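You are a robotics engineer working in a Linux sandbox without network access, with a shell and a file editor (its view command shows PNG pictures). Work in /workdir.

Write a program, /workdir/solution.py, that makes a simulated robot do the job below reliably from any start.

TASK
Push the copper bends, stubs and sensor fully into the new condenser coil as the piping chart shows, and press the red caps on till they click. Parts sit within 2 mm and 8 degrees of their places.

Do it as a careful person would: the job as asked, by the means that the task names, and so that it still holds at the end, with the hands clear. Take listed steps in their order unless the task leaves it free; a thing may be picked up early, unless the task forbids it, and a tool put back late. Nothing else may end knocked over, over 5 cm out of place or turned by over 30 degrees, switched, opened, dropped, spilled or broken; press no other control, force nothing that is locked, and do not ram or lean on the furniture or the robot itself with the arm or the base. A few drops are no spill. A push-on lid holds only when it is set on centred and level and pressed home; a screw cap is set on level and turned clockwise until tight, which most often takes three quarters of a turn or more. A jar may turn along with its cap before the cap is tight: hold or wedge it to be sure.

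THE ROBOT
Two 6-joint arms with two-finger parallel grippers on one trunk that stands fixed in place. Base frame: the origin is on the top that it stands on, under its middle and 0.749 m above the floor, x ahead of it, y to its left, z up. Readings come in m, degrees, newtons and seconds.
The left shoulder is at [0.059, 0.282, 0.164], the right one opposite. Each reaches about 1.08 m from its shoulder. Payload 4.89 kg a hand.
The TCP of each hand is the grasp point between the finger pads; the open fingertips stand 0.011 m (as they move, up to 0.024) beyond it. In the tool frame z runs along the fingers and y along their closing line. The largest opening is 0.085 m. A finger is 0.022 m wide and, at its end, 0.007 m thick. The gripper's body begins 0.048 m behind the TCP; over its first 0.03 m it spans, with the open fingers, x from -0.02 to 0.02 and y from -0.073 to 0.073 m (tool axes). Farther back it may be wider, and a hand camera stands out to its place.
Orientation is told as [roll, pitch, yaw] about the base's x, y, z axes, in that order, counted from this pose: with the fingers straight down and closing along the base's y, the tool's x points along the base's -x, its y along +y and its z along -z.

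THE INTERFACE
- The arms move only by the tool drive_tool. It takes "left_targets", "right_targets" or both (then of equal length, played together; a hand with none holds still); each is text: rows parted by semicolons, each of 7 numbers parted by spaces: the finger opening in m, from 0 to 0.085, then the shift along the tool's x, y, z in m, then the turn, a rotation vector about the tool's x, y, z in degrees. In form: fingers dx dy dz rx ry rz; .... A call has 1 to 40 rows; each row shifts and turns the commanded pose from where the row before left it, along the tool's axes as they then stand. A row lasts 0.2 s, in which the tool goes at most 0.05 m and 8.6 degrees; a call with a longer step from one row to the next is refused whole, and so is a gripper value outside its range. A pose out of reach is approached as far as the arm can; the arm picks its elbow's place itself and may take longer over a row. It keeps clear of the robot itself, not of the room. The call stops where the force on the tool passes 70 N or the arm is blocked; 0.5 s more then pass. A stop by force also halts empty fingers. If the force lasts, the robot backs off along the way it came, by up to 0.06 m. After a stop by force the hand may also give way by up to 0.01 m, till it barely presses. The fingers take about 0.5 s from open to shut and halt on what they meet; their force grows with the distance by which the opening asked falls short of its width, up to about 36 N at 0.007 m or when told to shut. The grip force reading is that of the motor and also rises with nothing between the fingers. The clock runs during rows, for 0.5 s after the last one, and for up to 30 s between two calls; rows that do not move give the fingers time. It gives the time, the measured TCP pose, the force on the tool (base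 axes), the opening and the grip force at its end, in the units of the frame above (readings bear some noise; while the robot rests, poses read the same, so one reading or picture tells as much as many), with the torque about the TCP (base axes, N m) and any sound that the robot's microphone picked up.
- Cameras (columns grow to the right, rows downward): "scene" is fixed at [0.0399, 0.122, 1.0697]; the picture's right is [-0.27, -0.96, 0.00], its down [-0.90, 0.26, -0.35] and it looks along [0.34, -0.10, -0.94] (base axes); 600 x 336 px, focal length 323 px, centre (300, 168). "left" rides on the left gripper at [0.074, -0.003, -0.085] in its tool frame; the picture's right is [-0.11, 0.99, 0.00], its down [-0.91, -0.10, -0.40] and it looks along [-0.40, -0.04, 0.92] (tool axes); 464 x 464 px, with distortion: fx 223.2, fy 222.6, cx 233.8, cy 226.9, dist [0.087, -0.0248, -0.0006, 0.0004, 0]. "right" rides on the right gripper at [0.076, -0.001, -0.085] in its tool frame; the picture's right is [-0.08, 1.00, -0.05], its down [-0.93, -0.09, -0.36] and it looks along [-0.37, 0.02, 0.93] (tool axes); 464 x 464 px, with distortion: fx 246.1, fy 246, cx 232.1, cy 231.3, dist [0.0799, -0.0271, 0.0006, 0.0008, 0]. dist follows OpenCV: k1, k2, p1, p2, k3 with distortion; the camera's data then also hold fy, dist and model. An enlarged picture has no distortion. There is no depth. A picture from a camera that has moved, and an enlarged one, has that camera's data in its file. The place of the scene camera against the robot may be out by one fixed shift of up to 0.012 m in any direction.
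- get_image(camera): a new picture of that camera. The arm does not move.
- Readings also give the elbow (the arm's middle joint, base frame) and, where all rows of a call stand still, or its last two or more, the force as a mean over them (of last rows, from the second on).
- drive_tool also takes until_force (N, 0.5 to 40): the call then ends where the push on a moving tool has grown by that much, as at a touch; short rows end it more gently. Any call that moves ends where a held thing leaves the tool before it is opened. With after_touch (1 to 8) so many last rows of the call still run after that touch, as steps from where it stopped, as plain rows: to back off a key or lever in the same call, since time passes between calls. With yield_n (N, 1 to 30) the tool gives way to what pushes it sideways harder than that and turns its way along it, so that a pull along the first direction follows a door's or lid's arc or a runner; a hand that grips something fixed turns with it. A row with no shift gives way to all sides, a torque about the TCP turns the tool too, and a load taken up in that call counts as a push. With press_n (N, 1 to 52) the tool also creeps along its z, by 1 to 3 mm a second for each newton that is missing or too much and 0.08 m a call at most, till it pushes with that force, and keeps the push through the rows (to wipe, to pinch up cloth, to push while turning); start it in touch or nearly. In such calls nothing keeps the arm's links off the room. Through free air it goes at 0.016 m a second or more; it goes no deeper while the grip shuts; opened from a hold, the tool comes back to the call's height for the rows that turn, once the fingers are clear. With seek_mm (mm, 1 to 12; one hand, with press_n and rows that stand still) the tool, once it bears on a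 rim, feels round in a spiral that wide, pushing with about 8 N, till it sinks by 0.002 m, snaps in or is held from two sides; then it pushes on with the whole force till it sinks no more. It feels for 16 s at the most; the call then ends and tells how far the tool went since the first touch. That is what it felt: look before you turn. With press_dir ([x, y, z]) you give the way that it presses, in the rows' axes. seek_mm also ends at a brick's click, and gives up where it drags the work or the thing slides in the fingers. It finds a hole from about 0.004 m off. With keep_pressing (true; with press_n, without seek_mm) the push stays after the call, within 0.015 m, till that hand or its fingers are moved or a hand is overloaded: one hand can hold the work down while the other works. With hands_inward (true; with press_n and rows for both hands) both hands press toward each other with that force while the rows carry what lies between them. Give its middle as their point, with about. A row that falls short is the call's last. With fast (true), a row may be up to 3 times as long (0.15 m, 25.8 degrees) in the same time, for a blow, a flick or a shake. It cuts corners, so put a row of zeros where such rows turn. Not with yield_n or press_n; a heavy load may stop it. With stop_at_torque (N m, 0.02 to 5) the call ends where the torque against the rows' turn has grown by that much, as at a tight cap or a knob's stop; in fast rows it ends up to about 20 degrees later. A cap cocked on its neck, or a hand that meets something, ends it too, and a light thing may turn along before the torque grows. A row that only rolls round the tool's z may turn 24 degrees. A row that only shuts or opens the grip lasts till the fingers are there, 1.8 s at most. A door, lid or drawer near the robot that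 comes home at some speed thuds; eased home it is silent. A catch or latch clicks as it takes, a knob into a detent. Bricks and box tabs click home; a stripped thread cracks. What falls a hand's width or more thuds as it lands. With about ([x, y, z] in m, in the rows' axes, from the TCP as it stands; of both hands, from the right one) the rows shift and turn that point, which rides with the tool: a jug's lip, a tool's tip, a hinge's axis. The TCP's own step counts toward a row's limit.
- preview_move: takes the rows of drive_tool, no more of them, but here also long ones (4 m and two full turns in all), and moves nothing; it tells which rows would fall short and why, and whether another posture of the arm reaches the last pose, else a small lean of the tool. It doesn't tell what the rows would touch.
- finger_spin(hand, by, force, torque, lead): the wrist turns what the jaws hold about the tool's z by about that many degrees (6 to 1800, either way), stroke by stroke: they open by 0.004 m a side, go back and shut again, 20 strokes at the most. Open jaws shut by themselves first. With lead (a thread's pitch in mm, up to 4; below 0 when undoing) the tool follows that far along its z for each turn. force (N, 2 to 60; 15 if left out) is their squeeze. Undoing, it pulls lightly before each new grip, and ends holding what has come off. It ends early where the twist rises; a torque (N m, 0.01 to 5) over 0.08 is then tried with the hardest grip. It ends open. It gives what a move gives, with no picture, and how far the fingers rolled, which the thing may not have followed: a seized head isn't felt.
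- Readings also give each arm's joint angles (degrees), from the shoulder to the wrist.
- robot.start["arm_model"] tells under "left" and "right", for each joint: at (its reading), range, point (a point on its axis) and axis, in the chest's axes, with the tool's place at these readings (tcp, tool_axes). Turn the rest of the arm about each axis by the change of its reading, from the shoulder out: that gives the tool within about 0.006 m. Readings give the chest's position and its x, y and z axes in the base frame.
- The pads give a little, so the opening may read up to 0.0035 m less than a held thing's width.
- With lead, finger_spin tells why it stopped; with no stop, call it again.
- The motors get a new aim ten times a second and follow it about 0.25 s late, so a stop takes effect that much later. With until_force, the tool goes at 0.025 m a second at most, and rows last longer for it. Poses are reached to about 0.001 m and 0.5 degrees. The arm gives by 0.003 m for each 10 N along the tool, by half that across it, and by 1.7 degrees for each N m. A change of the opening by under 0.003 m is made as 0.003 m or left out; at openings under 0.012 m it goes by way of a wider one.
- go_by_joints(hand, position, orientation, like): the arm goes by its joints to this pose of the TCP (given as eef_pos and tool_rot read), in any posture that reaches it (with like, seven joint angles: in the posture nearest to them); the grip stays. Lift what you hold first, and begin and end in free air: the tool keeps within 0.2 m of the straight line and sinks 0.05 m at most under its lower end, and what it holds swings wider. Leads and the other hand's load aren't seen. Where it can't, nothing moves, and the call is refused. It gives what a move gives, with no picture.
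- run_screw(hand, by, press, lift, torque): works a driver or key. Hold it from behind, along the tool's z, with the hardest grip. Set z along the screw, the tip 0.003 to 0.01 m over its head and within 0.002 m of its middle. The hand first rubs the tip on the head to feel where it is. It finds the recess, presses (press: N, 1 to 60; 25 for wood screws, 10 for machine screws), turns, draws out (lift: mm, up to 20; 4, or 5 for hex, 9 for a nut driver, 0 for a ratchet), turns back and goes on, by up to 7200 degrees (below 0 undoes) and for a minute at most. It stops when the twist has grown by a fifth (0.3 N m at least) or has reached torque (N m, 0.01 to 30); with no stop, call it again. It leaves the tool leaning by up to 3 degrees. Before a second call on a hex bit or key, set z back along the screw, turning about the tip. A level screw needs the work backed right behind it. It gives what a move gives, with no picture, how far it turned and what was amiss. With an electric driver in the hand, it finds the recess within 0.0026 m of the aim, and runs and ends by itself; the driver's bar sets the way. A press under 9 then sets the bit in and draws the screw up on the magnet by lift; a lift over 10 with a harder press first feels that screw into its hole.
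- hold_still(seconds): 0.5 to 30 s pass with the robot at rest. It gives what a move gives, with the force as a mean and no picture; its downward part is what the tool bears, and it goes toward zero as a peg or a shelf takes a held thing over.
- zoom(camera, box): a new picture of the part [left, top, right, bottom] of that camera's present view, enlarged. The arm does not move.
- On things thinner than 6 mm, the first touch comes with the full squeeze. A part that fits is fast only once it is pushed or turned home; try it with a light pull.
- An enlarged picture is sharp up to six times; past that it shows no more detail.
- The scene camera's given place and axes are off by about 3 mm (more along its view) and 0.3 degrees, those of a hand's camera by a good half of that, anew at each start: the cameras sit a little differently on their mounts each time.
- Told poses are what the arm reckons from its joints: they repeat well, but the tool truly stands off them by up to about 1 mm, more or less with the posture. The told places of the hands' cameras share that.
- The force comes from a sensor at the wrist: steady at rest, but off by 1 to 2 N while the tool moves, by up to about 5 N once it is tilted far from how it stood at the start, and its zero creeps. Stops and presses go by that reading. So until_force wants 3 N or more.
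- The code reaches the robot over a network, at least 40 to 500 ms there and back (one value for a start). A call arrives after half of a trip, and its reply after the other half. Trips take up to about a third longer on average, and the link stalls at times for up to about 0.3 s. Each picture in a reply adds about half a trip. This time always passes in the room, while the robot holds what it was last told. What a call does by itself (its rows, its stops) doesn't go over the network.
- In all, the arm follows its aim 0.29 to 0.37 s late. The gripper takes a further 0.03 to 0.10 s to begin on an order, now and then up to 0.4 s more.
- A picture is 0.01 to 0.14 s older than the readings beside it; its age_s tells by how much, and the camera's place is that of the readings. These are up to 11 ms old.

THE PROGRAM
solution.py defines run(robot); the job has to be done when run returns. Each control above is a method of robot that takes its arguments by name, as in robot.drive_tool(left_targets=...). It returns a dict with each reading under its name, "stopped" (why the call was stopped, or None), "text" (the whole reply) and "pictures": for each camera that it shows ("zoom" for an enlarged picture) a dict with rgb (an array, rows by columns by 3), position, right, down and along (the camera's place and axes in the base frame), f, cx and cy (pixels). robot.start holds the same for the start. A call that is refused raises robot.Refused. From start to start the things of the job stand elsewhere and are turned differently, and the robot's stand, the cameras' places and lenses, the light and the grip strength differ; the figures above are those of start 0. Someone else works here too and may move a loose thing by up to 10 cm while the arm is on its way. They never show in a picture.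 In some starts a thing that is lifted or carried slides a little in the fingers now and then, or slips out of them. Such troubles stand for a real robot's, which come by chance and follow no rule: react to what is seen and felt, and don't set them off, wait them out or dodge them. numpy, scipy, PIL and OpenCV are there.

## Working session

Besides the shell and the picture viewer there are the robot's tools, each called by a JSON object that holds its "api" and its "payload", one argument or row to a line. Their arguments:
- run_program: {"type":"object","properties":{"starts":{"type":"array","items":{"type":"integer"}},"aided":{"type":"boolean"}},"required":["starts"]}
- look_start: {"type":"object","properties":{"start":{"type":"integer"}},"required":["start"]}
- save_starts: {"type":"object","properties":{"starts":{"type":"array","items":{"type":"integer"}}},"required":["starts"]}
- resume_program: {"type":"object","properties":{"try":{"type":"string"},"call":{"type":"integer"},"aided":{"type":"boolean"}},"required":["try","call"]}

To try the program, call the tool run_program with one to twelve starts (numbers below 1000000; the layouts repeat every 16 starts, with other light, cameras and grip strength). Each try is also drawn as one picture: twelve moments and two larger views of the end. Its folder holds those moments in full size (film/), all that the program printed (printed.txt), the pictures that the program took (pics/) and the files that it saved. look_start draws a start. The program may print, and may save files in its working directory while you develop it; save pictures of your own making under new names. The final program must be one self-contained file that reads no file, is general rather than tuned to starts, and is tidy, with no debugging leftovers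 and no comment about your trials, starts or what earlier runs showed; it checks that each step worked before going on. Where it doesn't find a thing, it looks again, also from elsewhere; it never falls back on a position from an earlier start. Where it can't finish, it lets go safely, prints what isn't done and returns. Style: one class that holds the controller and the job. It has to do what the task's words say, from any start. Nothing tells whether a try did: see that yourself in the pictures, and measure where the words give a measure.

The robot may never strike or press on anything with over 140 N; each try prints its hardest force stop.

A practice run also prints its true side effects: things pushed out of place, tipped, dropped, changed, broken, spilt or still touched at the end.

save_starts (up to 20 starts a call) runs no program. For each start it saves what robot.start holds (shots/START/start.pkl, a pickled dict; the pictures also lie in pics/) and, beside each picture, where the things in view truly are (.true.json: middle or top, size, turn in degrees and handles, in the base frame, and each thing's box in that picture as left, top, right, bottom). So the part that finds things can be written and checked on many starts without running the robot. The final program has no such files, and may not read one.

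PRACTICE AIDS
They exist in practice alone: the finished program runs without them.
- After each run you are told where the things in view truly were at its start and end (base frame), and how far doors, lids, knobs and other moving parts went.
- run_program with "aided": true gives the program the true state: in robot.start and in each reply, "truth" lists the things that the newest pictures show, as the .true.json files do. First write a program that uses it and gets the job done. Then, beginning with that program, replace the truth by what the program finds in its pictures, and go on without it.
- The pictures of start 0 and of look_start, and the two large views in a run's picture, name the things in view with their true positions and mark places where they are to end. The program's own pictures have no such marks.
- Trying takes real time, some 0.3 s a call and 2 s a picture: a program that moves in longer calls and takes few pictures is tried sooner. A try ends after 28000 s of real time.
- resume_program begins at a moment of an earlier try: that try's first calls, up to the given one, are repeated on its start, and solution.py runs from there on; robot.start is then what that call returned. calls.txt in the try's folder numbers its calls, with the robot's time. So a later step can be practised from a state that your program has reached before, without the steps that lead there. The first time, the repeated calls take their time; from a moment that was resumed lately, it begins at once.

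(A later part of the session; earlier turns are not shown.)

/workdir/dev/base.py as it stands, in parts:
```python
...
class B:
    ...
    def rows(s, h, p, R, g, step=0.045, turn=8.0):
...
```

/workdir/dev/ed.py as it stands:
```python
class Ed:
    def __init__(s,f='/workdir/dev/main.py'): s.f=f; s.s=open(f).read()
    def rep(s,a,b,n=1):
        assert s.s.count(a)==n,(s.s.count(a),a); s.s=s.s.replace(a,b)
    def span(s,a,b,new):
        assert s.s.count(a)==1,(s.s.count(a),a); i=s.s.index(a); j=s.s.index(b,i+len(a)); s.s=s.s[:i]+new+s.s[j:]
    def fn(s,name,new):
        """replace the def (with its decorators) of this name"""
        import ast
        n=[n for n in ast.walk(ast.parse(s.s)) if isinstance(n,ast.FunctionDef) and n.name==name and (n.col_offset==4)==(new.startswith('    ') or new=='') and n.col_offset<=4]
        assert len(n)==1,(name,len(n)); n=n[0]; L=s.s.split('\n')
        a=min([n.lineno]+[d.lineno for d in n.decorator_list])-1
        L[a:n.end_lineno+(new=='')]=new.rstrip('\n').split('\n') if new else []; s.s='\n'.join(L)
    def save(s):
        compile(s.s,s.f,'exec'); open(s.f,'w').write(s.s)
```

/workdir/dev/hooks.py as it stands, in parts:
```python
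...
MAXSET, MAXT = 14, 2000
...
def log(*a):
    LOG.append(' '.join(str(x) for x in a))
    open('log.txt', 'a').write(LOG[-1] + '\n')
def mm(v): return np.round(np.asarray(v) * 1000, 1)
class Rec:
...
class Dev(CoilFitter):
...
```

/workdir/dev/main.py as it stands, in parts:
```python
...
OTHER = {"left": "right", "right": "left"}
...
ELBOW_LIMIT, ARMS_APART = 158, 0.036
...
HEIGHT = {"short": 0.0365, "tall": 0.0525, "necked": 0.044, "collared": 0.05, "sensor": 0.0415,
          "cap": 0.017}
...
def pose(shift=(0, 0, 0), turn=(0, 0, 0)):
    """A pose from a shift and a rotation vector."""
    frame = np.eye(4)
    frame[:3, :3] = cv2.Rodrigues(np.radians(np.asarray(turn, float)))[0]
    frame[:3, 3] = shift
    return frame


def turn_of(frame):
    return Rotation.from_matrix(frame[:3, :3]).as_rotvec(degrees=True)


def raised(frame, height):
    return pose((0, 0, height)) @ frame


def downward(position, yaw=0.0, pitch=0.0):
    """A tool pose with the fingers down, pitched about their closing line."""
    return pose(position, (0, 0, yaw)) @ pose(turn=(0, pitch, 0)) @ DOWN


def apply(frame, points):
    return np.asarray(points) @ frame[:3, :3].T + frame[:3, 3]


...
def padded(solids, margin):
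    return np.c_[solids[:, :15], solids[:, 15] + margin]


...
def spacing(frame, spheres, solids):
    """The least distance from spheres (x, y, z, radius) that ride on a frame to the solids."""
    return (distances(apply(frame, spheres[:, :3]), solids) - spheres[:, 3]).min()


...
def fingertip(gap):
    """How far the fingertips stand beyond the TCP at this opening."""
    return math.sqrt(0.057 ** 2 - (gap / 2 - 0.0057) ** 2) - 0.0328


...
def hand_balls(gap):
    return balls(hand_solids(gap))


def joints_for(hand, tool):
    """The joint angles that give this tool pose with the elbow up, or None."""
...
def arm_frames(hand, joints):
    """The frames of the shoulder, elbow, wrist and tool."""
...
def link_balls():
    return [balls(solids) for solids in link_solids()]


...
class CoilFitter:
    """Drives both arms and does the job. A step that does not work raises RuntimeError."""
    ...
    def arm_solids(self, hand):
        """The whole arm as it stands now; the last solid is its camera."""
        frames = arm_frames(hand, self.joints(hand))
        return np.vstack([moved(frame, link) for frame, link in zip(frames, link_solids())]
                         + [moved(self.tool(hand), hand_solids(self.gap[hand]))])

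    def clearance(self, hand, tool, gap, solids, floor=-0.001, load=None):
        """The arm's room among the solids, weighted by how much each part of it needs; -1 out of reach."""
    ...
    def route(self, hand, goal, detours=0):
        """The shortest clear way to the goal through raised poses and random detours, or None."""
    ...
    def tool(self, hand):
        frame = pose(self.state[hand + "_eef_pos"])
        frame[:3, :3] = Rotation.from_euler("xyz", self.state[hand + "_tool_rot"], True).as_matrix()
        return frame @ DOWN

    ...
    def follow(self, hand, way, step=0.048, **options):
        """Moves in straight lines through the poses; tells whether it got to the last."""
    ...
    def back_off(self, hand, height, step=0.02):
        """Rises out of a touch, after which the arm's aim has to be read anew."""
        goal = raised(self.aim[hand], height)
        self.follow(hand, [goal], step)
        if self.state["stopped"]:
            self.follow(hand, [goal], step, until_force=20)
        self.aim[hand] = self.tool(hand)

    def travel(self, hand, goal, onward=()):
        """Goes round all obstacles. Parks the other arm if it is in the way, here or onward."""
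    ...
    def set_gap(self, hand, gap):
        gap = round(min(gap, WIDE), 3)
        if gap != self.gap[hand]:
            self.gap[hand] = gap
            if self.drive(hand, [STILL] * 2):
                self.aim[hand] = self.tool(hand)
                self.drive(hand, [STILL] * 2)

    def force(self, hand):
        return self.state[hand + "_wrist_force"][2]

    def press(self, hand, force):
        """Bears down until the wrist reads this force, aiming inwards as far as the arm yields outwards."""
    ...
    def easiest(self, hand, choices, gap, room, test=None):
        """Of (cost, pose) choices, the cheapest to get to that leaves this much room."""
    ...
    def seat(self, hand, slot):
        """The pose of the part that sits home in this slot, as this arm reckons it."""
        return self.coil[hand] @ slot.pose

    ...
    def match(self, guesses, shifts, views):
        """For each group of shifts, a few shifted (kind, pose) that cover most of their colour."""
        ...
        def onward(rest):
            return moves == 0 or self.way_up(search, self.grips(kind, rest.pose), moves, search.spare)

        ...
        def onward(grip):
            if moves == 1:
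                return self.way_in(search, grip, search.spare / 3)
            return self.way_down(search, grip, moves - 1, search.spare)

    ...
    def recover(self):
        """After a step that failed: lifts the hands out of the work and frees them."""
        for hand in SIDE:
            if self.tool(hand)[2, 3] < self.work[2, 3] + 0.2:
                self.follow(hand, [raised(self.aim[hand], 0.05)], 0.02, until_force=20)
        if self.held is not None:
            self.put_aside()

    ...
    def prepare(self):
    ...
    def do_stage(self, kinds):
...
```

```bash
cd /workdir; python3 - <<'E'
import glob,re,numpy as np
np.set_printoptions(precision=1,suppress=True,linewidth=200)
D={};per={}
for f in sorted(glob.glob('runs/02[7-9]*/log.txt')+glob.glob('runs/030*/log.txt')+glob.glob('runs/018*/log.txt')):
    prev=''
    for l in open(f):
        m=re.match(r'  press (\w+) (\w+) from \[(.*?)\] to \[(.*?)\] \[(.*?)\]',l)
        if m:
            a=np.array(m[3].split(),float);b=np.array(m[4].split(),float)
            D.setdefault(m[1],[]).append([a[2],b[2],np.hypot(*(b-a)[:2])]); per.setdefault(f[5:-8],{}).setdefault(m[1],[]).append(a[2]-b[2])
            if 'limit' in prev: print(f[5:-8],re.search(r'row \d+',prev)[0],re.search(r'at \d+ N',prev)[0],l.strip())
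        if 'NOTE' not in l: prev=l
for k,v in D.items(): print(k,len(v),np.percentile(v,[5,25,50,75,95],axis=0).T.tolist())
for r,v in per.items(): print(r,{k[:3]:round(float(np.median(x)),1) for k,x in v.items()})
E
```

```text
018_start44 row 5 at 70 N press short right from [-0.2  0.6 -0.1] to [-2.4 -1.  -0.6] [-0.7, -0.7, 4.0]
018_start46 row 4 at 70 N press short right from [-0.   0.4 -0.3] to [-1.7 -1.7 -0.6] [0.7, -0.1, 2.3]
018_start53 row 5 at 70 N press short right from [ 0.1  0.1 -0.1] to [ 0.2 -0.5 -0.2] [0.5, 0.6, 2.9]
018_start58 row 4 at 70 N press short right from [ 0.8  0.3 -0.1] to [-0.7 -1.3 -0.3] [0.3, 0.4, 2.5]
027_start75 row 4 at 90 N press short right from [-0.2  0.2 -0.5] to [-2.1 -1.4 -0.4] [-1.3, -0.3, 2.7]
027_start92 row 2 at 72 N press short right from [-0.1  1.  -0.2] to [-2.  -1.4 -0.4] [-0.3, 0.4, 2.2]
030_start100 row 5 at 74 N press short left from [ 0.4 -1.  -0.1] to [-1.9  1.  -0.4] [0.0, -0.1, 2.2]
030_start103 row 9 at 79 N press short left from [ 0.2 -0.7 -0.5] to [-1.8  1.9 -0.4] [-0.8, 0.4, 2.8]
030_start104 row 7 at 70 N press short right from [-0.5 -0.  -0.1] to [-1.8 -1.3 -0.5] [-0.5, 0.0, -0.9]
030_start105 row 8 at 70 N press short right from [ 0.4 -0.5 -0.4] to [-2.4 -1.6 -0.5] [0.3, -0.9, 5.3]
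short 288 [[-0.6, -0.4, -0.2, -0.1, 0.1], [-1.3, -1.0, -0.9, -0.7, -0.4], [0.4656888370749727, 0.8602325267042628, 1.3095675624185603, 1.8499702109006684, 2.8932875708949615]]
tall 72 [[0.0, 0.1, 0.25, 0.4, 0.6], [-0.6, -0.5, -0.35, -0.2, 0.0], [0.18662334906927772, 0.5074264635194589, 0.7810249675906655, 1.0907575341668714, 1.7078140262486978]]
necked 72 [[0.4, 0.6, 0.7, 0.8, 1.1], [-0.18999999999999995, 0.17500000000000002, 0.3, 0.4, 0.6], [0.26562305898749056, 0.44147621380295055, 0.6403124237432849, 1.0, 1.559139921029693]]
collared 71 [[0.2, 0.4, 0.5, 0.6499999999999999, 0.95], [-0.15000000000000002, 0.1, 0.3, 0.4, 0.7], [0.282842712474619, 0.42426406871192857, 0.5385164807134505, 0.7510676113417316, 1.1291047069245164]]
sensor 34 [[0.6, 0.8, 0.95, 10.549999999999999, 11.635], [0.06500000000000002, 0.2, 0.4, 0.5, 0.7], [0.21534441853748634, 0.421036320796314, 0.9216990566028302, 1.216552506059644, 1.8293944625077543]]
cap 70 [[1.5, 1.6, 1.75, 1.9, 2.155], [-0.61, -0.3, -0.2, 0.0, 0.3], [0.4055397531527947, 0.6143210727807855, 0.7615773105863908, 0.9219544457292888, 1.3484557608661343]]
018_start40 {'sho': 0.6, 'tal': 0.7, 'nec': 0.4, 'col': 0.2, 'sen': 0.3, 'cap': 1.9}
018_start41 {'sho': 0.7, 'tal': 0.7, 'nec': 0.6, 'col': 0.2, 'sen': 0.5, 'cap': 1.9}
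018_start44 {'sho': 0.6, 'tal': 0.4, 'nec': 0.4, 'col': 0.2, 'sen': 0.5, 'cap': 1.9}
018_start46 {'sho': 0.6, 'tal': 0.5, 'nec': 0.3, 'col': 0.3, 'sen': 11.5, 'cap': 1.9}
018_start47 {'sho': 0.7, 'tal': 0.3, 'col': 0.2, 'nec': 0.4, 'sen': 0.5, 'cap': 1.9}
018_start48 {'sho': 0.6, 'tal': 0.6, 'col': 0.2, 'nec': 0.3, 'cap': 1.9}
018_start51 {'sho': 0.6, 'tal': 0.6, 'nec': 0.7, 'col': 0.3, 'sen': 0.4, 'cap': 1.8}
018_start52 {'sho': 0.6, 'tal': 0.8, 'col': 0.4, 'nec': 0.5, 'sen': 0.5, 'cap': 1.8}
018_start53 {'sho': 0.6, 'tal': 0.7, 'nec': 0.4, 'col': 0.3, 'sen': 0.4, 'cap': 2.0}
018_start58 {'sho': 0.5, 'tal': 0.8, 'nec': 0.5, 'col': 0.2, 'sen': 10.6, 'cap': 2.0}
018_start59 {'sho': 0.6, 'tal': 0.6, 'nec': 0.5, 'col': 0.2, 'sen': 0.6, 'cap': 1.8}
018_start62 {'sho': 0.7, 'tal': 0.6, 'nec': 0.7, 'col': 0.3, 'sen': 0.4, 'cap': 2.2}
027_start75 {'sho': 0.6, 'tal': 0.7, 'nec': 0.3, 'col': 0.5, 'sen': 0.4, 'cap': 1.9}
027_start79 {'sho': 0.7, 'tal': 0.7, 'col': 0.3, 'nec': 0.4, 'sen': 11.0, 'cap': 1.9}
027_start82 {'sho': 0.7, 'tal': 0.7, 'nec': 0.3, 'col': 0.3, 'sen': 0.9, 'cap': 1.8}
027_start84 {'sho': 0.8, 'tal': 0.4, 'col': 0.1, 'nec': 0.8, 'sen': 10.8, 'cap': 7.1}
027_start88 {'sho': 0.6, 'tal': 0.6, 'nec': 0.4, 'col': 0.3, 'sen': 11.2, 'cap': 1.8}
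027_start89 {'sho': 0.7, 'tal': 0.4, 'nec': 0.5, 'col': 0.3}
027_start90 {'sho': 0.6, 'tal': 0.6, 'nec': 0.5, 'col': 0.2, 'sen': 11.0, 'cap': 1.9}
027_start91 {'sho': 0.7, 'tal': 0.7, 'nec': 0.3, 'col': 0.3, 'sen': 0.7, 'cap': 1.9}
027_start92 {'sho': 0.6, 'tal': 0.6, 'nec': 0.2, 'col': 0.2, 'sen': 13.5, 'cap': 2.3}
027_start93 {'sho': 0.6, 'tal': 0.8, 'col': 0.2, 'nec': 0.5, 'sen': 0.3, 'cap': 1.8}
027_start94 {'sho': 0.9, 'tal': 0.3, 'nec': 0.3, 'col': 0.2, 'sen': 0.3, 'cap': 2.0}
027_start95 {'sho': 0.7, 'tal': 0.8, 'col': 0.2, 'nec': 0.3, 'sen': 0.5, 'cap': 1.9}
030_start100 {'sho': 0.7, 'tal': 0.7, 'col': 0.2, 'nec': 0.4, 'sen': 0.5, 'cap': 2.0}
030_start101 {'sho': 0.6, 'tal': 0.5, 'col': 0.3, 'nec': 0.3, 'sen': 0.5, 'cap': 1.9}
030_start102 {'sho': 0.7, 'tal': 0.6, 'col': 0.3, 'nec': 0.2, 'sen': 11.2, 'cap': 1.8}
030_start103 {'sho': 0.6, 'tal': 0.8, 'col': 0.3, 'nec': 0.5, 'sen': 6.9, 'cap': 1.9}
030_start104 {'sho': 0.6, 'tal': 0.6, 'nec': 0.3, 'col': 0.3, 'sen': 0.5, 'cap': 1.9}
030_start105 {'sho': 0.6, 'tal': 0.7, 'nec': 0.5, 'col': 0.2, 'sen': 0.2, 'cap': 1.8}
030_start106 {'sho': 0.8, 'tal': 0.3, 'nec': 0.6, 'col': 0.2, 'sen': 10.6, 'cap': 2.0}
030_start89 {'sho': 0.7, 'tal': 0.6, 'nec': 0.4, 'col': 0.0, 'sen': 0.4, 'cap': 1.9}
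030_start96 {'sho': 0.7, 'tal': 0.6, 'col': 0.2, 'nec': 0.8, 'sen': 0.5, 'cap': 2.0}
030_start97 {'sho': 0.7, 'tal': 0.6, 'col': 0.2, 'nec': 0.6, 'sen': 0.5, 'cap': 1.9}
030_start98 {'sho': 0.7, 'tal': 0.7, 'nec': 0.3, 'col': 0.3, 'sen': 0.9, 'cap': 1.9}
030_start99 {'sho': 0.7, 'tal': 0.6, 'nec': 0.6, 'col': 0.2, 'sen': 10.0, 'cap': 1.8}
```

```bash
cd /workdir/dev; python3 - <<'E'
from ed import Ed
e=Ed()
e.rep('''    def load(self, hand):
''','''    def apart(self, hand, tool):
        """How much nearer the arm at this pose may come to the other one as it stands; -1 out of reach."""
        other, joints = padded(self.arm_solids(OTHER[hand]), ARMS_APART), joints_for(hand, tool)
        if joints is None:
            return -1.0
        links = zip(arm_frames(hand, joints), link_balls() + [hand_balls(self.gap[hand])])
        return min(spacing(frame, spheres, other) for frame, spheres in links)

    def load(self, hand):
''')
e.rep('''        ends = [(end, self.clearance(hand, end, gap, solids, -1, load)) for end in (start, goal)]
        if joints_for(hand, start) is None or ends[1][1] <= 0:
            return None

        def clear(tool):
            need = min(room - 0.2 * abs(room) + 0.12 * norm(tool[:3, 3] - end[:3, 3]) for end, room in ends)
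            return self.clearance(hand, tool, gap, solids, 0.02, load) > min(need, 0.025)

''','''
        def room_at(tool, floor):
            return min(self.clearance(hand, tool, gap, solids, floor, load), self.apart(hand, tool))

        def clear(tool):
            need = min(room - 0.2 * abs(room) + 0.12 * norm(tool[:3, 3] - end[:3, 3]) for end, room in ends)
            return room_at(tool, 0.02) > min(need, 0.025)

        ends = [(end, room_at(end, -1)) for end in (start, goal)]
        if joints_for(hand, start) is None or ends[1][1] <= 0:
            return None
''')
e.rep('''        other, way = padded(self.arm_solids(OTHER[hand]), ARMS_APART), None
        if all(self.clearance(hand, tool, self.gap[hand], other, -1) > 0 for tool in onward):
            way = self.route(hand, goal) or self.route(hand, goal, 8)
''','''        hindered, self.hindered, way = self.hindered == hand, None, None
        if not hindered and all(self.apart(hand, tool) > 0 for tool in onward):
            way = self.route(hand, goal) or self.route(hand, goal, 8)
''')
e.rep('''Parks the other arm if it is in the way, here or onward."""''','''Parks the other arm if it was or is in the way, here or onward."""''')
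e.rep('''        self.clicks += "snap" in heard or "click" in heard
''','''        self.clicks += "snap" in heard or "click" in heard
        if "the other arm" in self.state["text"]:
            self.hindered = hand
''')
e.rep('''        self.worker = "right"
        self.surveys''','''        self.worker = "right"
        self.hindered = None
        self.surveys''')
e.save()
E
grep -h "other" ../runs/*/log.txt | grep NOTE | sed -e 's/.*\(row [0-9]*: [a-z ]*other[a-z ]*\).*/\1/' -e 's/row [0-9]*//' | sort | uniq -c | head; (time python3 sim.py 0 16) 2>&1 | cut -c1-200 | tail -24
```

```text
      2 : the arm would meet the other arm
2: home 17 y -0.03 t 835 cpu 19 drops 0 downs 0
3: home 17 y -0.16 t 864 cpu 20 drops 0 downs 0
4: home 17 y -0.01 t 908 cpu 52 drops 0 downs 2
     slow short 18s
6: home 17 y -0.04 t 846 cpu 16 drops 0 downs 0
5: home 17 y -0.10 t 920 cpu 88 drops 0 downs 2
     slow short 24s
8: home 17 y -0.06 t 849 cpu 18 drops 0 downs 0
9: home 17 y -0.15 t 848 cpu 19 drops 0 downs 0
7: home 17 y -0.09 t 924 cpu 59 drops 0 downs 2
     slow short 20s
11: home 17 y -0.28 t 879 cpu 19 drops 0 downs 0
12: home 17 y -0.07 t 845 cpu 17 drops 0 downs 0
10: home 17 y -0.15 t 912 cpu 63 drops 0 downs 2
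     slow short 22s
14: home 17 y -0.16 t 832 cpu 18 drops 0 downs 0
     survey views 10
13: home 17 y -0.06 t 916 cpu 47 drops 0 downs 2
     slow short 16s
15: home 17 y 0.01 t 829 cpu 16 drops 0 downs 0

real	4m25.134s
user	6m55.000s
sys	1m38.031s
```

```bash
cd /workdir/dev; cp main.py main_v14.py; cat > exp_press.py <<'E'

MAXT=9000; MAXSET=30
def run(robot):
    d = Dev(Rec(robot)); d.dump = lambda *a, **k: None
    try:
        d.prepare(); d.do_stage(("short",)); r = np.random.default_rng(int(d.state['t'] * 10)); t0 = d.state['t']
        S = [s for s in d.slots if s.home]
        while d.state['t'] < t0 + 2300:
            slot = S[r.integers(len(S))]; hand = 'left' if (d.work @ slot.pose)[1, 3] + r.normal(0, .05) > 0 else 'right'
            rel = r.choice([0, 45, 90]); off = r.choice([0, .0035]) * r.choice([-1, 1])
            top = apply(d.seat(hand, slot), (0, 0, HEIGHT['short'] * d.scale + fingertip(0))); yaw = turn_of(d.seat(hand, slot))[2]
            try:
                above = d.easiest(hand, [(0, downward(top + [0, 0, .013], yaw + s * rel + k) @ pose((0, off, 0))) for k in (0, 180) for s in (1, -1)], 0, .008)
                d.set_gap(hand, 0); d.travel(hand, above, [raised(above, -.013)])
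                for i in range(5):
                    j = r.normal(0, .0005, 2); a = pose((*j, 0)) @ above
                    d.follow(hand, [raised(a, -.007)]); zero = d.force(hand)
                    d.follow(hand, [raised(a, -.017)], .0025, until_force=5); p0 = d.tool(hand)
                    CoilFitter.press(d, hand, zero + 51)
                    log('EXP', hand, slot.label.replace(' ', '_'), rel, off, i, *mm((inv(a) @ p0)[:2, 3]), *mm((inv(a) @ d.tool(hand))[:2, 3]), mm(d.tool(hand)[2, 3] - top[2]), *d.state[hand + '_wrist_force'], d.state[hand + '_opening'], '|', d.state['stopped'], '|', [l for l in d.state['text'].split('\n') if 'hardest' in l])
                    d.back_off(hand, .012)
                d.back_off(hand, .03)
            except RuntimeError as e:
                log('EXPFAIL', e); d.recover()
    except Exception:
        log(traceback.format_exc()); print('CRASH')
E
cd ..; cat dev/main.py dev/hooks.py dev/exp_press.py > solution.py; python3 -m py_compile solution.py
```

```text
(no output)
```

{"api": "run_program", "payload": {
  "starts": [111,75,103,114,100],
  "aided": true
}}

```text
start 111: the program ran to its end; ended at 3151 s after 1701 calls; force stops 9, the hardest at 76 N; side effects: none; picture: runs/035_start111/film.png
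truly, at the start (base frame, m): short return bend middle [0.2, 0.138, 0.017], turned 37.0 degrees; short return bend middle [0.459, 0.201, 0.017], turned -145.0 degrees; short return bend middle [0.206, 0.429, 0.017], turned 19.0 degrees; short return bend middle [0.495, 0.267, 0.017], turned -148.0 degrees; short return bend middle [0.308, -0.419, 0.017], turned 37.0 degrees; short return bend middle [0.249, -0.324, 0.017], turned -29.0 degrees; short return bend middle [0.373, -0.423, 0.017], turned 155.0 degrees; short return bend middle [0.564, -0.359, 0.017], turned -179.0 degrees; tall crossover bend middle [0.346, 0.32, 0.033], turned -84.0 degrees; necked liquid stub middle [0.229, 0.211, 0.02], turned 156.0 degrees; collared gas stub middle [0.208, 0.277, 0.023], turned 172.0 degrees; tall crossover bend middle [0.414, -0.286, 0.033], turned -84.0 degrees; necked liquid stub middle [0.445, -0.382, 0.02], turned -38.0 degrees; collared gas stub middle [0.459, -0.037, 0.023], turned -59.0 degrees; blue coil sensor middle [0.491, 0.128, 0.019], turned 26.0 degrees; red dust cap middle [0.252, 0.03, 0.006], turned 109.0 degrees
truly, at the end (base frame, m): short return bend middle [0.327, 0.091, 0.104], turned -24.0 degrees; short return bend middle [0.307, 0.143, 0.104], turned 96.0 degrees; short return bend middle [0.332, 0.044, 0.104], turned -144.0 degrees; short return bend middle [0.316, 0.184, 0.104], turned 156.0 degrees; short return bend middle [0.344, -0.065, 0.104], turned -24.0 degrees; short return bend middle [0.355, -0.159, 0.104], turned -24.0 degrees; short return bend middle [0.364, -0.119, 0.104], turned 96.0 degrees; short return bend middle [0.339, -0.019, 0.104], turned -144.0 degrees; tall crossover bend middle [0.346, 0.32, 0.033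], turned -84.0 degrees; necked liquid stub middle [0.229, 0.211, 0.02], turned 156.0 degrees; collared gas stub middle [0.208, 0.277, 0.023], turned 172.0 degrees; tall crossover bend middle [0.414, -0.286, 0.033], turned -84.0 degrees; necked liquid stub middle [0.445, -0.382, 0.02], turned -38.0 degrees; collared gas stub middle [0.459, -0.037, 0.023], turned -59.0 degrees; red dust cap middle [0.252, 0.03, 0.006], turned 109.0 degrees; red dust cap middle [0.436, 0.011, 0.006], turned -62.0 degrees

start 75: the program ran to its end; ended at 2968 s after 1817 calls; force stops 8, the hardest at 79 N; side effects: none; picture: runs/035_start75/film.png
truly, at the start (base frame, m): short return bend middle [0.342, 0.142, 0.012], turned -9.0 degrees; short return bend middle [0.248, 0.151, 0.012], turned 155.0 degrees; short return bend middle [0.525, 0.02, 0.012], turned -163.0 degrees; short return bend middle [0.405, -0.197, 0.012], turned -6.0 degrees; short return bend middle [0.28, -0.729, 0.012], turned 39.0 degrees; short return bend middle [0.455, -0.404, 0.012], turned -104.0 degrees; short return bend middle [0.211, -0.334, 0.012], turned 104.0 degrees; short return bend middle [0.32, -0.507, 0.012], turned 155.0 degrees; tall crossover bend middle [0.383, 0.017, 0.028], turned -96.0 degrees; necked liquid stub middle [0.437, -0.101, 0.015], turned -61.0 degrees; collared gas stub middle [0.396, -0.245, 0.018], turned -148.0 degrees; tall crossover bend middle [0.324, -0.59, 0.028], turned -96.0 degrees; necked liquid stub middle [0.168, -0.672, 0.015], turned -171.0 degrees; collared gas stub middle [0.464, -0.578, 0.018], turned -30.0 degrees; blue coil sensor middle [0.386, -0.353, 0.014], turned -62.0 degrees; red dust cap middle [0.236, -0.148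, 0.002], turned -50.0 degrees
truly, at the end (base frame, m): short return bend middle [0.326, -0.111, 0.099], turned -36.0 degrees; short return bend middle [0.309, -0.149, 0.099], turned -96.0 degrees; short return bend middle [0.292, -0.454, 0.099], turned 144.0 degrees; short return bend middle [0.312, -0.252, 0.099], turned -156.0 degrees; short return bend middle [0.31, -0.416, 0.099], turned 84.0 degrees; short return bend middle [0.306, -0.314, 0.099], turned -156.0 degrees; short return bend middle [0.317, -0.204, 0.099], turned 144.0 degrees; short return bend middle [0.302, -0.36, 0.099], turned 144.0 degrees; tall crossover bend middle [0.383, 0.017, 0.028], turned -96.0 degrees; necked liquid stub middle [0.437, -0.101, 0.015], turned -61.0 degrees; collared gas stub middle [0.396, -0.245, 0.018], turned -148.0 degrees; tall crossover bend middle [0.324, -0.59, 0.028], turned -96.0 degrees; necked liquid stub middle [0.168, -0.672, 0.015], turned -171.0 degrees; blue coil sensor middle [0.386, -0.353, 0.014], turned -62.0 degrees; red dust cap middle [0.236, -0.148, 0.002], turned -50.0 degrees; piping chart middle [0.584, -0.316, 0.122], turned -97.0 degrees

start 103: the program ran to its end; ended at 3551 s after 2062 calls; force stops 13, the hardest at 82 N; side effects: none; picture: runs/035_start103/film.png
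truly, at the start (base frame, m): short return bend middle [0.306, 0.325, 0.016], turned 92.0 degrees; short return bend middle [0.554, 0.252, 0.016], turned -22.0 degrees; short return bend middle [0.246, 0.168, 0.016], turned 103.0 degrees; short return bend middle [0.25, -0.021, 0.016], turned 36.0 degrees; short return bend middle [0.272, -0.513, 0.016], turned -47.0 degrees; short return bend middle [0.409, -0.196, 0.004], turned -47.0 degrees; short return bend middle [0.419, -0.298, 0.016], turned -13.0 degrees; short return bend middle [0.499, -0.454, 0.016], turned 145.0 degrees; tall crossover bend middle [0.403, 0.209, 0.031], turned -94.0 degrees; necked liquid stub middle [0.454, 0.071, 0.019], turned -156.0 degrees; collared gas stub middle [0.248, 0.041, 0.022], turned -107.0 degrees; tall crossover bend middle [0.364, -0.4, 0.031], turned -94.0 degrees; necked liquid stub middle [0.422, -0.129, 0.019], turned 55.0 degrees; collared gas stub middle [0.254, -0.207, 0.022], turned 167.0 degrees; blue coil sensor middle [0.43, -0.013, 0.018], turned 110.0 degrees; red dust cap middle [0.484, 0.116, 0.006], turned -25.0 degrees
truly, at the end (base frame, m): short return bend middle [0.351, 0.071, 0.099], turned 146.0 degrees; short return bend middle [0.336, 0.035, 0.099], turned 86.0 degrees; short return bend middle [0.342, -0.063, 0.099], turned 26.0 degrees; short return bend middle [0.33, -0.256, 0.099], turned -34.0 degrees; short return bend middle [0.336, -0.167, 0.099], turned -34.0 degrees; short return bend middle [0.346, -0.018, 0.099], turned 146.0 degrees; short return bend middle [0.338, -0.123, 0.099], turned 26.0 degrees; short return bend middle [0.345, -0.22, 0.099], turned -94.0 degrees; tall crossover bend middle [0.403, 0.209, 0.031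], turned -94.0 degrees; necked liquid stub middle [0.454, 0.071, 0.019], turned -156.0 degrees; collared gas stub middle [0.248, 0.041, 0.022], turned -107.0 degrees; tall crossover bend middle [0.364, -0.4, 0.031], turned -94.0 degrees; necked liquid stub middle [0.422, -0.129, 0.019], turned 55.0 degrees; collared gas stub middle [0.254, -0.207, 0.022], turned 167.0 degrees; blue coil sensor middle [0.43, -0.013, 0.018], turned 110.0 degrees; red dust cap middle [0.484, 0.116, 0.006], turned -25.0 degrees

start 114: the program ran to its end; ended at 2904 s after 1908 calls; force stops 23, the hardest at 74 N; side effects: none; picture: runs/035_start114/film.png
truly, at the start (base frame, m): short return bend middle [0.223, 0.166, 0.015], turned 36.0 degrees; short return bend middle [0.361, 0.354, 0.015], turned -13.0 degrees; short return bend middle [0.409, 0.16, 0.015], turned -44.0 degrees; short return bend middle [0.412, 0.014, 0.019], turned -141.0 degrees; short return bend middle [0.276, 0.025, 0.015], turned 100.0 degrees; short return bend middle [0.592, -0.289, 0.015], turned -74.0 degrees; short return bend middle [0.432, -0.421, 0.015], turned -49.0 degrees; short return bend middle [0.505, -0.163, 0.015], turned 136.0 degrees; tall crossover bend middle [0.384, 0.274, 0.03], turned -87.0 degrees; necked liquid stub middle [0.466, 0.382, 0.018], turned -95.0 degrees; collared gas stub middle [0.467, -0.071, 0.021], turned 51.0 degrees; tall crossover bend middle [0.414, -0.335, 0.03], turned -87.0 degrees; necked liquid stub middle [0.515, -0.045, 0.018], turned -103.0 degrees; collared gas stub middle [0.514, -0.284, 0.021], turned 109.0 degrees; red dust cap middle [0.28, 0.369, 0.005], turned -121.0 degrees; red dust cap middle [0.252,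 -0.309, 0.005], turned -125.0 degrees
truly, at the end (base frame, m): short return bend middle [0.335, 0.097, 0.1], turned -87.0 degrees; short return bend middle [0.346, 0.135, 0.1], turned -27.0 degrees; short return bend middle [0.351, 0.044, 0.1], turned -27.0 degrees; short return bend middle [0.357, -0.063, 0.1], turned -147.0 degrees; short return bend middle [0.354, -0.002, 0.1], turned -147.0 degrees; short return bend middle [0.359, -0.109, 0.1], turned -27.0 degrees; short return bend middle [0.375, -0.162, 0.1], turned -87.0 degrees; short return bend middle [0.364, -0.201, 0.1], turned 153.0 degrees; tall crossover bend middle [0.384, 0.274, 0.03], turned -87.0 degrees; necked liquid stub middle [0.466, 0.382, 0.018], turned -95.0 degrees; collared gas stub middle [0.467, -0.071, 0.021], turned 51.0 degrees; tall crossover bend middle [0.414, -0.335, 0.03], turned -87.0 degrees; necked liquid stub middle [0.515, -0.045, 0.018], turned -103.0 degrees; collared gas stub middle [0.514, -0.284, 0.021], turned 109.0 degrees; blue coil sensor middle [0.24, -0.216, 0.017], turned 145.0 degrees; red dust cap middle [0.28, 0.369, 0.005], turned -121.0 degrees

start 100: the program ran to its end; ended at 2996 s after 1817 calls; force stops 7, the hardest at 75 N; side effects: none; picture: runs/035_start100/film.png
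truly, at the start (base frame, m): short return bend middle [0.34, 0.39, 0.012], turned 124.0 degrees; short return bend middle [0.217, 0.176, -0.001], turned 99.0 degrees; short return bend middle [0.221, 0.237, 0.012], turned -62.0 degrees; short return bend middle [0.395, 0.061, 0.012], turned -9.0 degrees; short return bend middle [0.409, -0.035, 0.012], turned 88.0 degrees; short return bend middle [0.399, -0.414, 0.012], turned -131.0 degrees; short return bend middle [0.357, -0.024, 0.012], turned -75.0 degrees; short return bend middle [0.139, -0.291, 0.012], turned -130.0 degrees; tall crossover bend middle [0.355, 0.285, 0.027], turned -95.0 degrees; necked liquid stub middle [0.226, 0.408, 0.015], turned 118.0 degrees; collared gas stub middle [0.445, 0.127, 0.018], turned -36.0 degrees; tall crossover bend middle [0.304, -0.323, 0.027], turned -95.0 degrees; collared gas stub middle [0.187, -0.049, 0.018], turned -29.0 degrees; blue coil sensor middle [0.359, -0.135, 0.014], turned -81.0 degrees; red dust cap middle [0.359, -0.172, 0.002], turned -64.0 degrees; red dust cap middle [0.45, -0.245, 0.002], turned -27.0 degrees
truly, at the end (base frame, m): short return bend middle [0.3, 0.149, 0.095], turned 145.0 degrees; short return bend middle [0.281, -0.09, 0.095], turned -35.0 degrees; short return bend middle [0.293, 0.06, 0.095], turned -35.0 degrees; short return bend middle [0.285, 0.113, 0.095], turned 85.0 degrees; short return bend middle [0.284, -0.045, 0.095], turned 25.0 degrees; short return bend middle [0.289, -0.144, 0.095], turned -95.0 degrees; short return bend middle [0.289, 0.015, 0.095], turned -155.0 degrees; short return bend middle [0.273, -0.18, 0.095], turned 145.0 degrees; tall crossover bend middle [0.355, 0.285, 0.027], turned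 -95.0 degrees; necked liquid stub middle [0.226, 0.408, 0.015], turned 118.0 degrees; collared gas stub middle [0.445, 0.127, 0.018], turned -36.0 degrees; tall crossover bend middle [0.304, -0.323, 0.027], turned -95.0 degrees; necked liquid stub middle [0.238, -0.443, 0.015], turned -111.0 degrees; collared gas stub middle [0.187, -0.049, 0.018], turned -29.0 degrees; blue coil sensor middle [0.359, -0.135, 0.014], turned -81.0 degrees; red dust cap middle [0.359, -0.172, 0.002], turned -64.0 degrees
```

```bash
cd /workdir; cp dev/main.py solution.py; cat > dev/expsum.py <<'E'
import glob,re,sys,numpy as np
D={};S={}
for f in sorted(glob.glob(f'/workdir/runs/{sys.argv[1]}*/log.txt')):
    for l in open(f):
        if l.startswith('EXP '):
            w=l.split(); st='limit' in l
            D.setdefault((w[3],abs(float(w[4]))),[]).append((st,float(w[8])-float(w[6]),float(w[9])-float(w[7]),float(w[10])))
            S.setdefault((f[-11:-8],w[1][0],w[2]),[]).append(st)
for k,v in sorted(D.items()):
    v=np.array(v); print(k,len(v),int(v[:,0].sum()),'slide rms',np.sqrt((v[:,1:3]**2).mean(0)).round(1),'z',v[:,3].mean().round(2),v[:,3].std().round(2))
print([(k,sum(v),len(v)) for k,v in sorted(S.items()) if sum(v)>1])
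E
python3 dev/expsum.py 035; grep -h "^EXP " runs/035*/log.txt | grep limit | cut -c1-150 | sed 's/the force on the tool passed its//' | head -14; grep -h "held" runs/035_start111/log.txt | cut -c1-170 | head -14; grep -h -c EXPFAIL runs/035*/log.txt
```

```text
('0', 0.0) 155 10 slide rms [1.2 0.8] z -0.72 0.23
('0', 0.0035) 135 11 slide rms [0.6 0.9] z -0.61 0.27
('45', 0.0) 105 7 slide rms [1. 1.] z -0.76 0.21
('45', 0.0035) 90 11 slide rms [0.7 0.7] z -0.6 0.28
('90', 0.0) 90 2 slide rms [1.  0.9] z -0.71 0.2
('90', 0.0035) 135 13 slide rms [0.6 0.7] z -0.58 0.23
[(('100', 'l', 'front_8-back_7'), 3, 15), (('103', 'l', 'front_1-back_1'), 3, 20), (('103', 'l', 'front_2-front_3'), 2, 10), (('103', 'r', 'front_4-back_4'), 3, 15), (('103', 'r', 'front_8-back_7'), 2, 15), (('111', 'r', 'back_10-back_11'), 2, 25), (('111', 'r', 'front_12-back_12'), 2, 20), (('111', 'r', 'front_9-back_9'), 3, 20), (('114', 'l', 'front_2-front_3'), 4, 20), (('114', 'l', 'front_4-back_4'), 3, 20), (('114', 'l', 'front_6-back_5'), 2, 10), (('114', 'r', 'back_10-back_11'), 2, 30), (('114', 'r', 'front_4-back_4'), 2, 10), (('114', 'r', 'front_6-back_5'), 2, 10), (('114', 'r', 'front_8-back_7'), 2, 15), (('114', 'r', 'front_9-back_9'), 3, 20), (('t75', 'r', 'front_6-back_5'), 3, 30)]
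EXP left front_8-back_7 90 0.0035 3 1.1 0.8 1.5 0.2 -0.0 -1.7 -0.3 3.0 0.0 | stopped in row 5 (left hand):  limit at 7
EXP left front_6-back_5 45 0.0035 3 1.0 -0.5 1.3 -0.6 -0.2 0.3 -0.3 3.3 0.0 | stopped in row 4 (left hand):  limit at 
EXP right front_9-back_9 0 -0.0035 4 0.0 0.7 0.1 1.0 -0.2 -0.7 -0.1 5.0 0.0 | stopped in row 3 (right hand):  limit at
EXP left front_8-back_7 90 -0.0035 2 1.9 0.2 2.6 1.0 -0.2 -0.8 0.0 2.8 0.0 | stopped in row 5 (left hand):  limit at 7
EXP left front_4-back_4 90 -0.0035 3 1.3 -0.4 1.6 0.1 -0.3 -0.5 0.6 3.1 0.0 | stopped in row 3 (left hand):  limit at 
EXP left front_8-back_7 0 -0.0035 3 0.2 0.4 0.4 2.6 -0.0 0.2 0.8 3.6 0.0 | stopped in row 4 (left hand):  limit at 73 
EXP left front_1-back_1 45 0.0 3 1.5 2.3 1.9 2.6 -0.4 -0.1 -0.1 2.5 0.0 | stopped in row 2 (left hand):  limit at 72 N
EXP right front_9-back_9 0 0.0035 3 -0.6 1.0 -0.2 1.1 -0.0 1.7 -0.1 4.2 0.0 | stopped in row 2 (right hand):  limit at
EXP left front_2-front_3 90 0.0035 3 -0.6 -1.9 -0.6 -2.2 -0.3 -1.4 -0.1 2.8 0.0 | stopped in row 3 (left hand):  limit
EXP right front_4-back_4 0 0.0 2 -0.2 -1.4 0.0 -1.9 -0.1 0.1 -0.8 4.3 0.0 | stopped in row 2 (right hand):  limit at 7
EXP left front_1-back_1 45 0.0 3 2.7 -2.0 2.8 -2.1 -0.4 0.5 -0.2 3.1 0.0 | stopped in row 4 (left hand):  limit at 71 
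EXP left front_6-back_5 90 -0.0 3 1.4 -0.0 2.1 0.1 -0.2 -0.6 0.8 5.0 0.0 | stopped in row 3 (left hand):  limit at 73 
EXP right front_4-back_4 90 -0.0035 3 1.8 0.6 2.3 0.3 -0.0 0.9 -0.8 4.6 0.0 | stopped in row 3 (right hand):  limit at
EXP right front_8-back_7 0 -0.0035 4 2.7 -0.2 3.1 -1.5 -0.1 1.9 -0.1 4.1 0.0 | stopped in row 4 (right hand):  limit a
  held 0 q 0.92 foot moved [-0.3 -0.4 -0.8] [ 0.  -0.1 -0. ] short at [456.2  71.5 210. ] tilt 30.1 ERR [0.2 0.5 1. ] truetilt 30 dyaw -0.3
   STOP call 99 stopped in row 9 (left hand): the held thing left the tool; the commanded pose is now the measured one
  held 0 q 0.92 foot moved [ 0.2 -0.2 -0.4] [ 0.9  0.7 -0.2] short at [450.2  65.8 208.4] tilt 1.1 ERR [0.2 0.8 0.4] truetilt 2 dyaw -0.3
  held 0 q 0.92 foot moved [-0.4  0.4 -0.2] [-0.3  1.2 -0.3] short at [450.5  65.9 207.6] tilt 1.2 ERR [ 0.5  0.9 -0.4] truetilt 1 dyaw 0.5
  held 0 q 0.92 foot moved [-0.3  0.   0.6] [0.2 0.3 0.1] short at [451.6  66.3 207.7] tilt 0.4 ERR [ 0.6  0.3 -0.3] truetilt 1 dyaw -0.6
  held 0 q 0.93 foot moved [-0.5  0.2 -0.6] [-0.3 -0.4 -0. ] short at [461.7 -15.1 208.8] tilt 15.1 ERR [-0.3 -0.1 -0.2] truetilt 15 dyaw -0.5
  held 0 q 0.93 foot moved [ 0.1  0.5 -0.7] [-0.3  1.5  0.1] short at [459.9 -13.7 208.9] tilt 1.2 ERR [-0.1  0.3 -0.1] truetilt 1 dyaw -0.7
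  held 0 q 0.87 foot moved [-1.3 -0.9 -0.5] [ 0.9 -1.   0.5] short at [461.2 -13.1 208.1] tilt 1.3 ERR [ 1.2 -0.1 -1.9] truetilt 6 dyaw -0.5
  held 0 q 0.93 foot moved [-0.1 -0.2  0. ] [0.2 0.4 0.3] short at [459.3 -12.8 207.1] tilt 0.6 ERR [-0.7  0.2  0.1] truetilt 0 dyaw 0.0
  held 0 q 0.87 foot moved [ 0.1  0.3 -0.3] [-0.2 -0.4 -0.7] short at [442.4  69.9 220.5] tilt 45.6 ERR [ 0.4 -0.1  0.5] truetilt 45 dyaw 0.3
  held 0 q 0.92 foot moved [ 0.1  0.1 -0.1] [ 0.5 -0.1 -0.2] short at [450.8  65.2 207.1] tilt 0.5 ERR [-0.2  0.2  0.1] truetilt 1 dyaw -0.5
0
0
0
0
0
```

```bash
cd /workdir; python3 - <<'E'
import glob,re,numpy as np,collections
I=collections.defaultdict(list);rows=collections.Counter()
for f in sorted(glob.glob('runs/035*/log.txt')):
    for l in open(f):
        if l.startswith('EXP '):
            w=l.split(); I[w[5]].append('limit' in l)
            if 'limit' in l: rows[w[5],int(re.search(r'row (\d+)',l)[1])]+=1
print({k:(sum(v),len(v)) for k,v in I.items()}); print(sorted(rows.items()))
E
grep -A400 -m1 "^EXP " runs/035_start114/log.txt | sed -e 's/the force on the tool passed its//' -e 's/(the readings are from after the stop); the commanded pose is now the measured one//' | cut -c1-190 | head -32; grep -h -B3 -A1 "limit" runs/035*/log.txt | grep -B4 "^  press" | cut -c1-150 | head -40
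```

```text
{'0': (1, 142), '1': (1, 142), '2': (5, 142), '3': (37, 142), '4': (10, 142)}
[(('0', 6), 1), (('1', 5), 1), (('2', 2), 1), (('2', 5), 2), (('2', 6), 1), (('2', 7), 1), (('3', 2), 8), (('3', 3), 12), (('3', 4), 15), (('3', 5), 2), (('4', 2), 3), (('4', 3), 4), (('4', 4), 2), (('4', 5), 1)]
EXP right back_10-back_11 0 -0.0 0 0.3 0.5 -0.1 -0.1 -0.4 -2.9 1.7 51.4 0.0 | None | ['stops so far: 1, the hardest at 73 N']
EXP right back_10-back_11 0 -0.0 1 -0.9 0.5 -1.3 -0.5 -0.5 -5.0 1.8 49.5 0.0 | None | ['stops so far: 1, the hardest at 73 N']
EXP right back_10-back_11 0 -0.0 2 0.2 0.5 -0.9 -1.2 -0.6 -5.1 -1.1 50.5 0.0 | None | ['stops so far: 1, the hardest at 73 N']
EXP right back_10-back_11 0 -0.0 3 0.3 0.1 -0.2 0.0 -0.6 -2.0 1.8 51.6 0.0 | None | ['stops so far: 1, the hardest at 73 N']
EXP right back_10-back_11 0 -0.0 4 -0.6 -0.1 -1.6 -1.2 -0.5 -4.9 -1.6 49.9 0.0 | None | ['stops so far: 1, the hardest at 73 N']
EXP left front_4-back_4 0 -0.0035 0 -0.1 0.4 0.4 0.4 -0.6 -4.5 -1.2 50.7 0.0 | None | ['stops so far: 1, the hardest at 73 N']
EXP left front_4-back_4 0 -0.0035 1 2.4 1.0 3.4 1.3 -0.7 -5.9 -2.8 58.3 0.0 | None | ['stops so far: 1, the hardest at 73 N']
EXP left front_4-back_4 0 -0.0035 2 3.0 1.1 5.4 2.5 -0.9 -11.6 3.0 67.4 0.0 | None | ['stops so far: 1, the hardest at 73 N']
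   STOP call 396 stopped in row 3 (left hand):  limit at 72 N 
EXP left front_4-back_4 0 -0.0035 3 3.9 1.9 5.7 3.7 -0.2 0.0 -0.3 6.3 0.0 | stopped in row 3 (left hand):  limit at 72 N  | ['stops so far: 2, the hardest at 73 N']
EXP left front_4-back_4 0 -0.0035 4 0.1 0.1 0.3 0.2 -0.4 -7.2 -1.2 50.9 0.0 | None | ['stops so far: 2, the hardest at 73 N']
EXP right front_9-back_9 0 0.0 0 0.4 1.1 0.1 -0.3 -0.7 -5.4 3.6 51.3 0.0 | None | ['stops so far: 2, the hardest at 73 N']
EXP right front_9-back_9 0 0.0 1 1.5 -1.8 1.4 -2.7 -0.5 -4.6 1.6 58.2 0.0 | None | ['stops so far: 2, the hardest at 73 N']
EXP right front_9-back_9 0 0.0 2 0.3 -1.5 0.8 -2.7 -0.4 -7.9 -2.9 65.3 0.0 | None | ['stops so far: 2, the hardest at 73 N']
   STOP call 446 stopped in row 4 (right hand):  limit at 72 N 
EXP right front_9-back_9 0 0.0 3 1.2 -1.4 0.7 -1.7 -0.1 1.5 0.4 5.4 0.0 | stopped in row 4 (right hand):  limit at 72 N  | ['stops so far: 3, the hardest at 73 N']
EXP right front_9-back_9 0 0.0 4 -0.3 0.1 -0.3 0.1 -0.6 -3.9 0.0 49.5 0.0 | None | ['stops so far: 3, the hardest at 73 N']
EXP right front_8-back_7 0 -0.0035 0 -0.1 0.3 0.3 0.1 -0.4 -4.7 -2.5 52.3 0.0 | None | ['stops so far: 3, the hardest at 73 N']
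EXP right front_8-back_7 0 -0.0035 1 1.2 -0.5 2.6 -0.7 -0.4 -5.6 -2.8 58.0 0.0 | None | ['stops so far: 3, the hardest at 73 N']
EXP right front_8-back_7 0 -0.0035 2 1.4 -1.1 1.9 -1.2 -0.5 -4.2 -4.5 65.5 0.0 | None | ['stops so far: 3, the hardest at 73 N']
   STOP call 497 stopped in row 2 (right hand):  limit at 72 N 
EXP right front_8-back_7 0 -0.0035 3 2.0 -1.0 2.2 -0.9 0.1 1.3 0.2 5.4 0.0 | stopped in row 2 (right hand):  limit at 72 N  | ['stops so far: 4, the hardest at 73 N']
EXP right front_8-back_7 0 -0.0035 4 -0.1 0.2 -0.0 -0.0 -0.4 -4.6 -2.7 52.2 0.0 | None | ['stops so far: 4, the hardest at 73 N']
EXP right back_10-back_11 0 -0.0 0 -0.1 -0.3 1.1 0.6 -0.6 -4.9 -1.5 50.4 0.0 | None | ['stops so far: 4, the hardest at 73 N']
EXP right back_10-back_11 0 -0.0 1 -0.2 -0.1 0.4 0.7 -0.5 -2.3 2.0 51.4 0.0 | None | ['stops so far: 4, the hardest at 73 N']
EXP right back_10-back_11 0 -0.0 2 0.1 -0.6 1.5 0.6 -0.6 -4.8 -1.8 50.2 0.0 | None | ['stops so far: 4, the hardest at 73 N']
EXP right back_10-back_11 0 -0.0 3 -0.3 -0.6 0.8 0.5 -0.5 -6.4 2.2 52.5 0.0 | None | ['stops so far: 4, the hardest at 73 N']
EXP right back_10-back_11 0 -0.0 4 0.4 0.9 1.3 2.1 -0.4 -3.7 1.0 57.3 0.0 | None | ['stops so far: 4, the hardest at 73 N']
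EXP right back_10-back_11 45 -0.0035 0 0.5 -0.8 0.6 -0.4 -0.5 -0.4 5.9 52.7 0.0 | None | ['stops so far: 4, the hardest at 73 N']
EXP right back_10-back_11 45 -0.0035 1 0.4 1.8 0.5 1.9 -0.4 -8.2 0.4 59.6 0.0 | None | ['stops so far: 4, the hardest at 73 N']
EXP right back_10-back_11 45 -0.0035 2 1.1 2.2 1.3 2.4 -0.5 -6.3 3.5 64.0 0.0 | None | ['stops so far: 4, the hardest at 73 N']
   STOP call 601 stopped in row 2 (right hand):  limit at 70 N 
  held 0 q 0.91 foot moved [-0.2 -0.1 -0.1] [-0.1  0.1 -0.1] short at [473.1  13.  207.2] tilt 0.3 ERR [ 0.1  0.  -0.8] truetilt 0 dyaw -0.2
  insert front 1-back 1 tooltilt 0 room 13.9 call 92
  feel [-0.1  0.4  0.4] [0.0, -0.6, 1.7]
   STOP call 102 stopped in row 7 (left hand): the force on the tool passed its limit at 73 N (the readings are from after the stop); the commanded po
  press short left from [ 0.6 -0.7  0.1] to [-1.   0.8 -0.1] [0.1, -0.3, 3.2] 
--
  held 0 q 0.94 foot moved [ 0.2 -0.1  1. ] [0.2 0.6 0.2] short at [ 424.6 -333.3  201.9] tilt 0.7 ERR [ 0.6 -0.3 -1.1] truetilt 1 dyaw 0.1
  insert front 12-back 12 tooltilt 1 room 15.3 call 99
  feel [-0.7 -0.5 -0.1] [-0.1, -0.6, 0.6]
   STOP call 109 stopped in row 7 (right hand): the force on the tool passed its limit at 70 N (the readings are from after the stop); the commanded p
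  press short right from [ 0.6 -0.3 -0.3] to [-1.5 -0.1 -0.5] [-0.7, 0.8, 3.8] 
```

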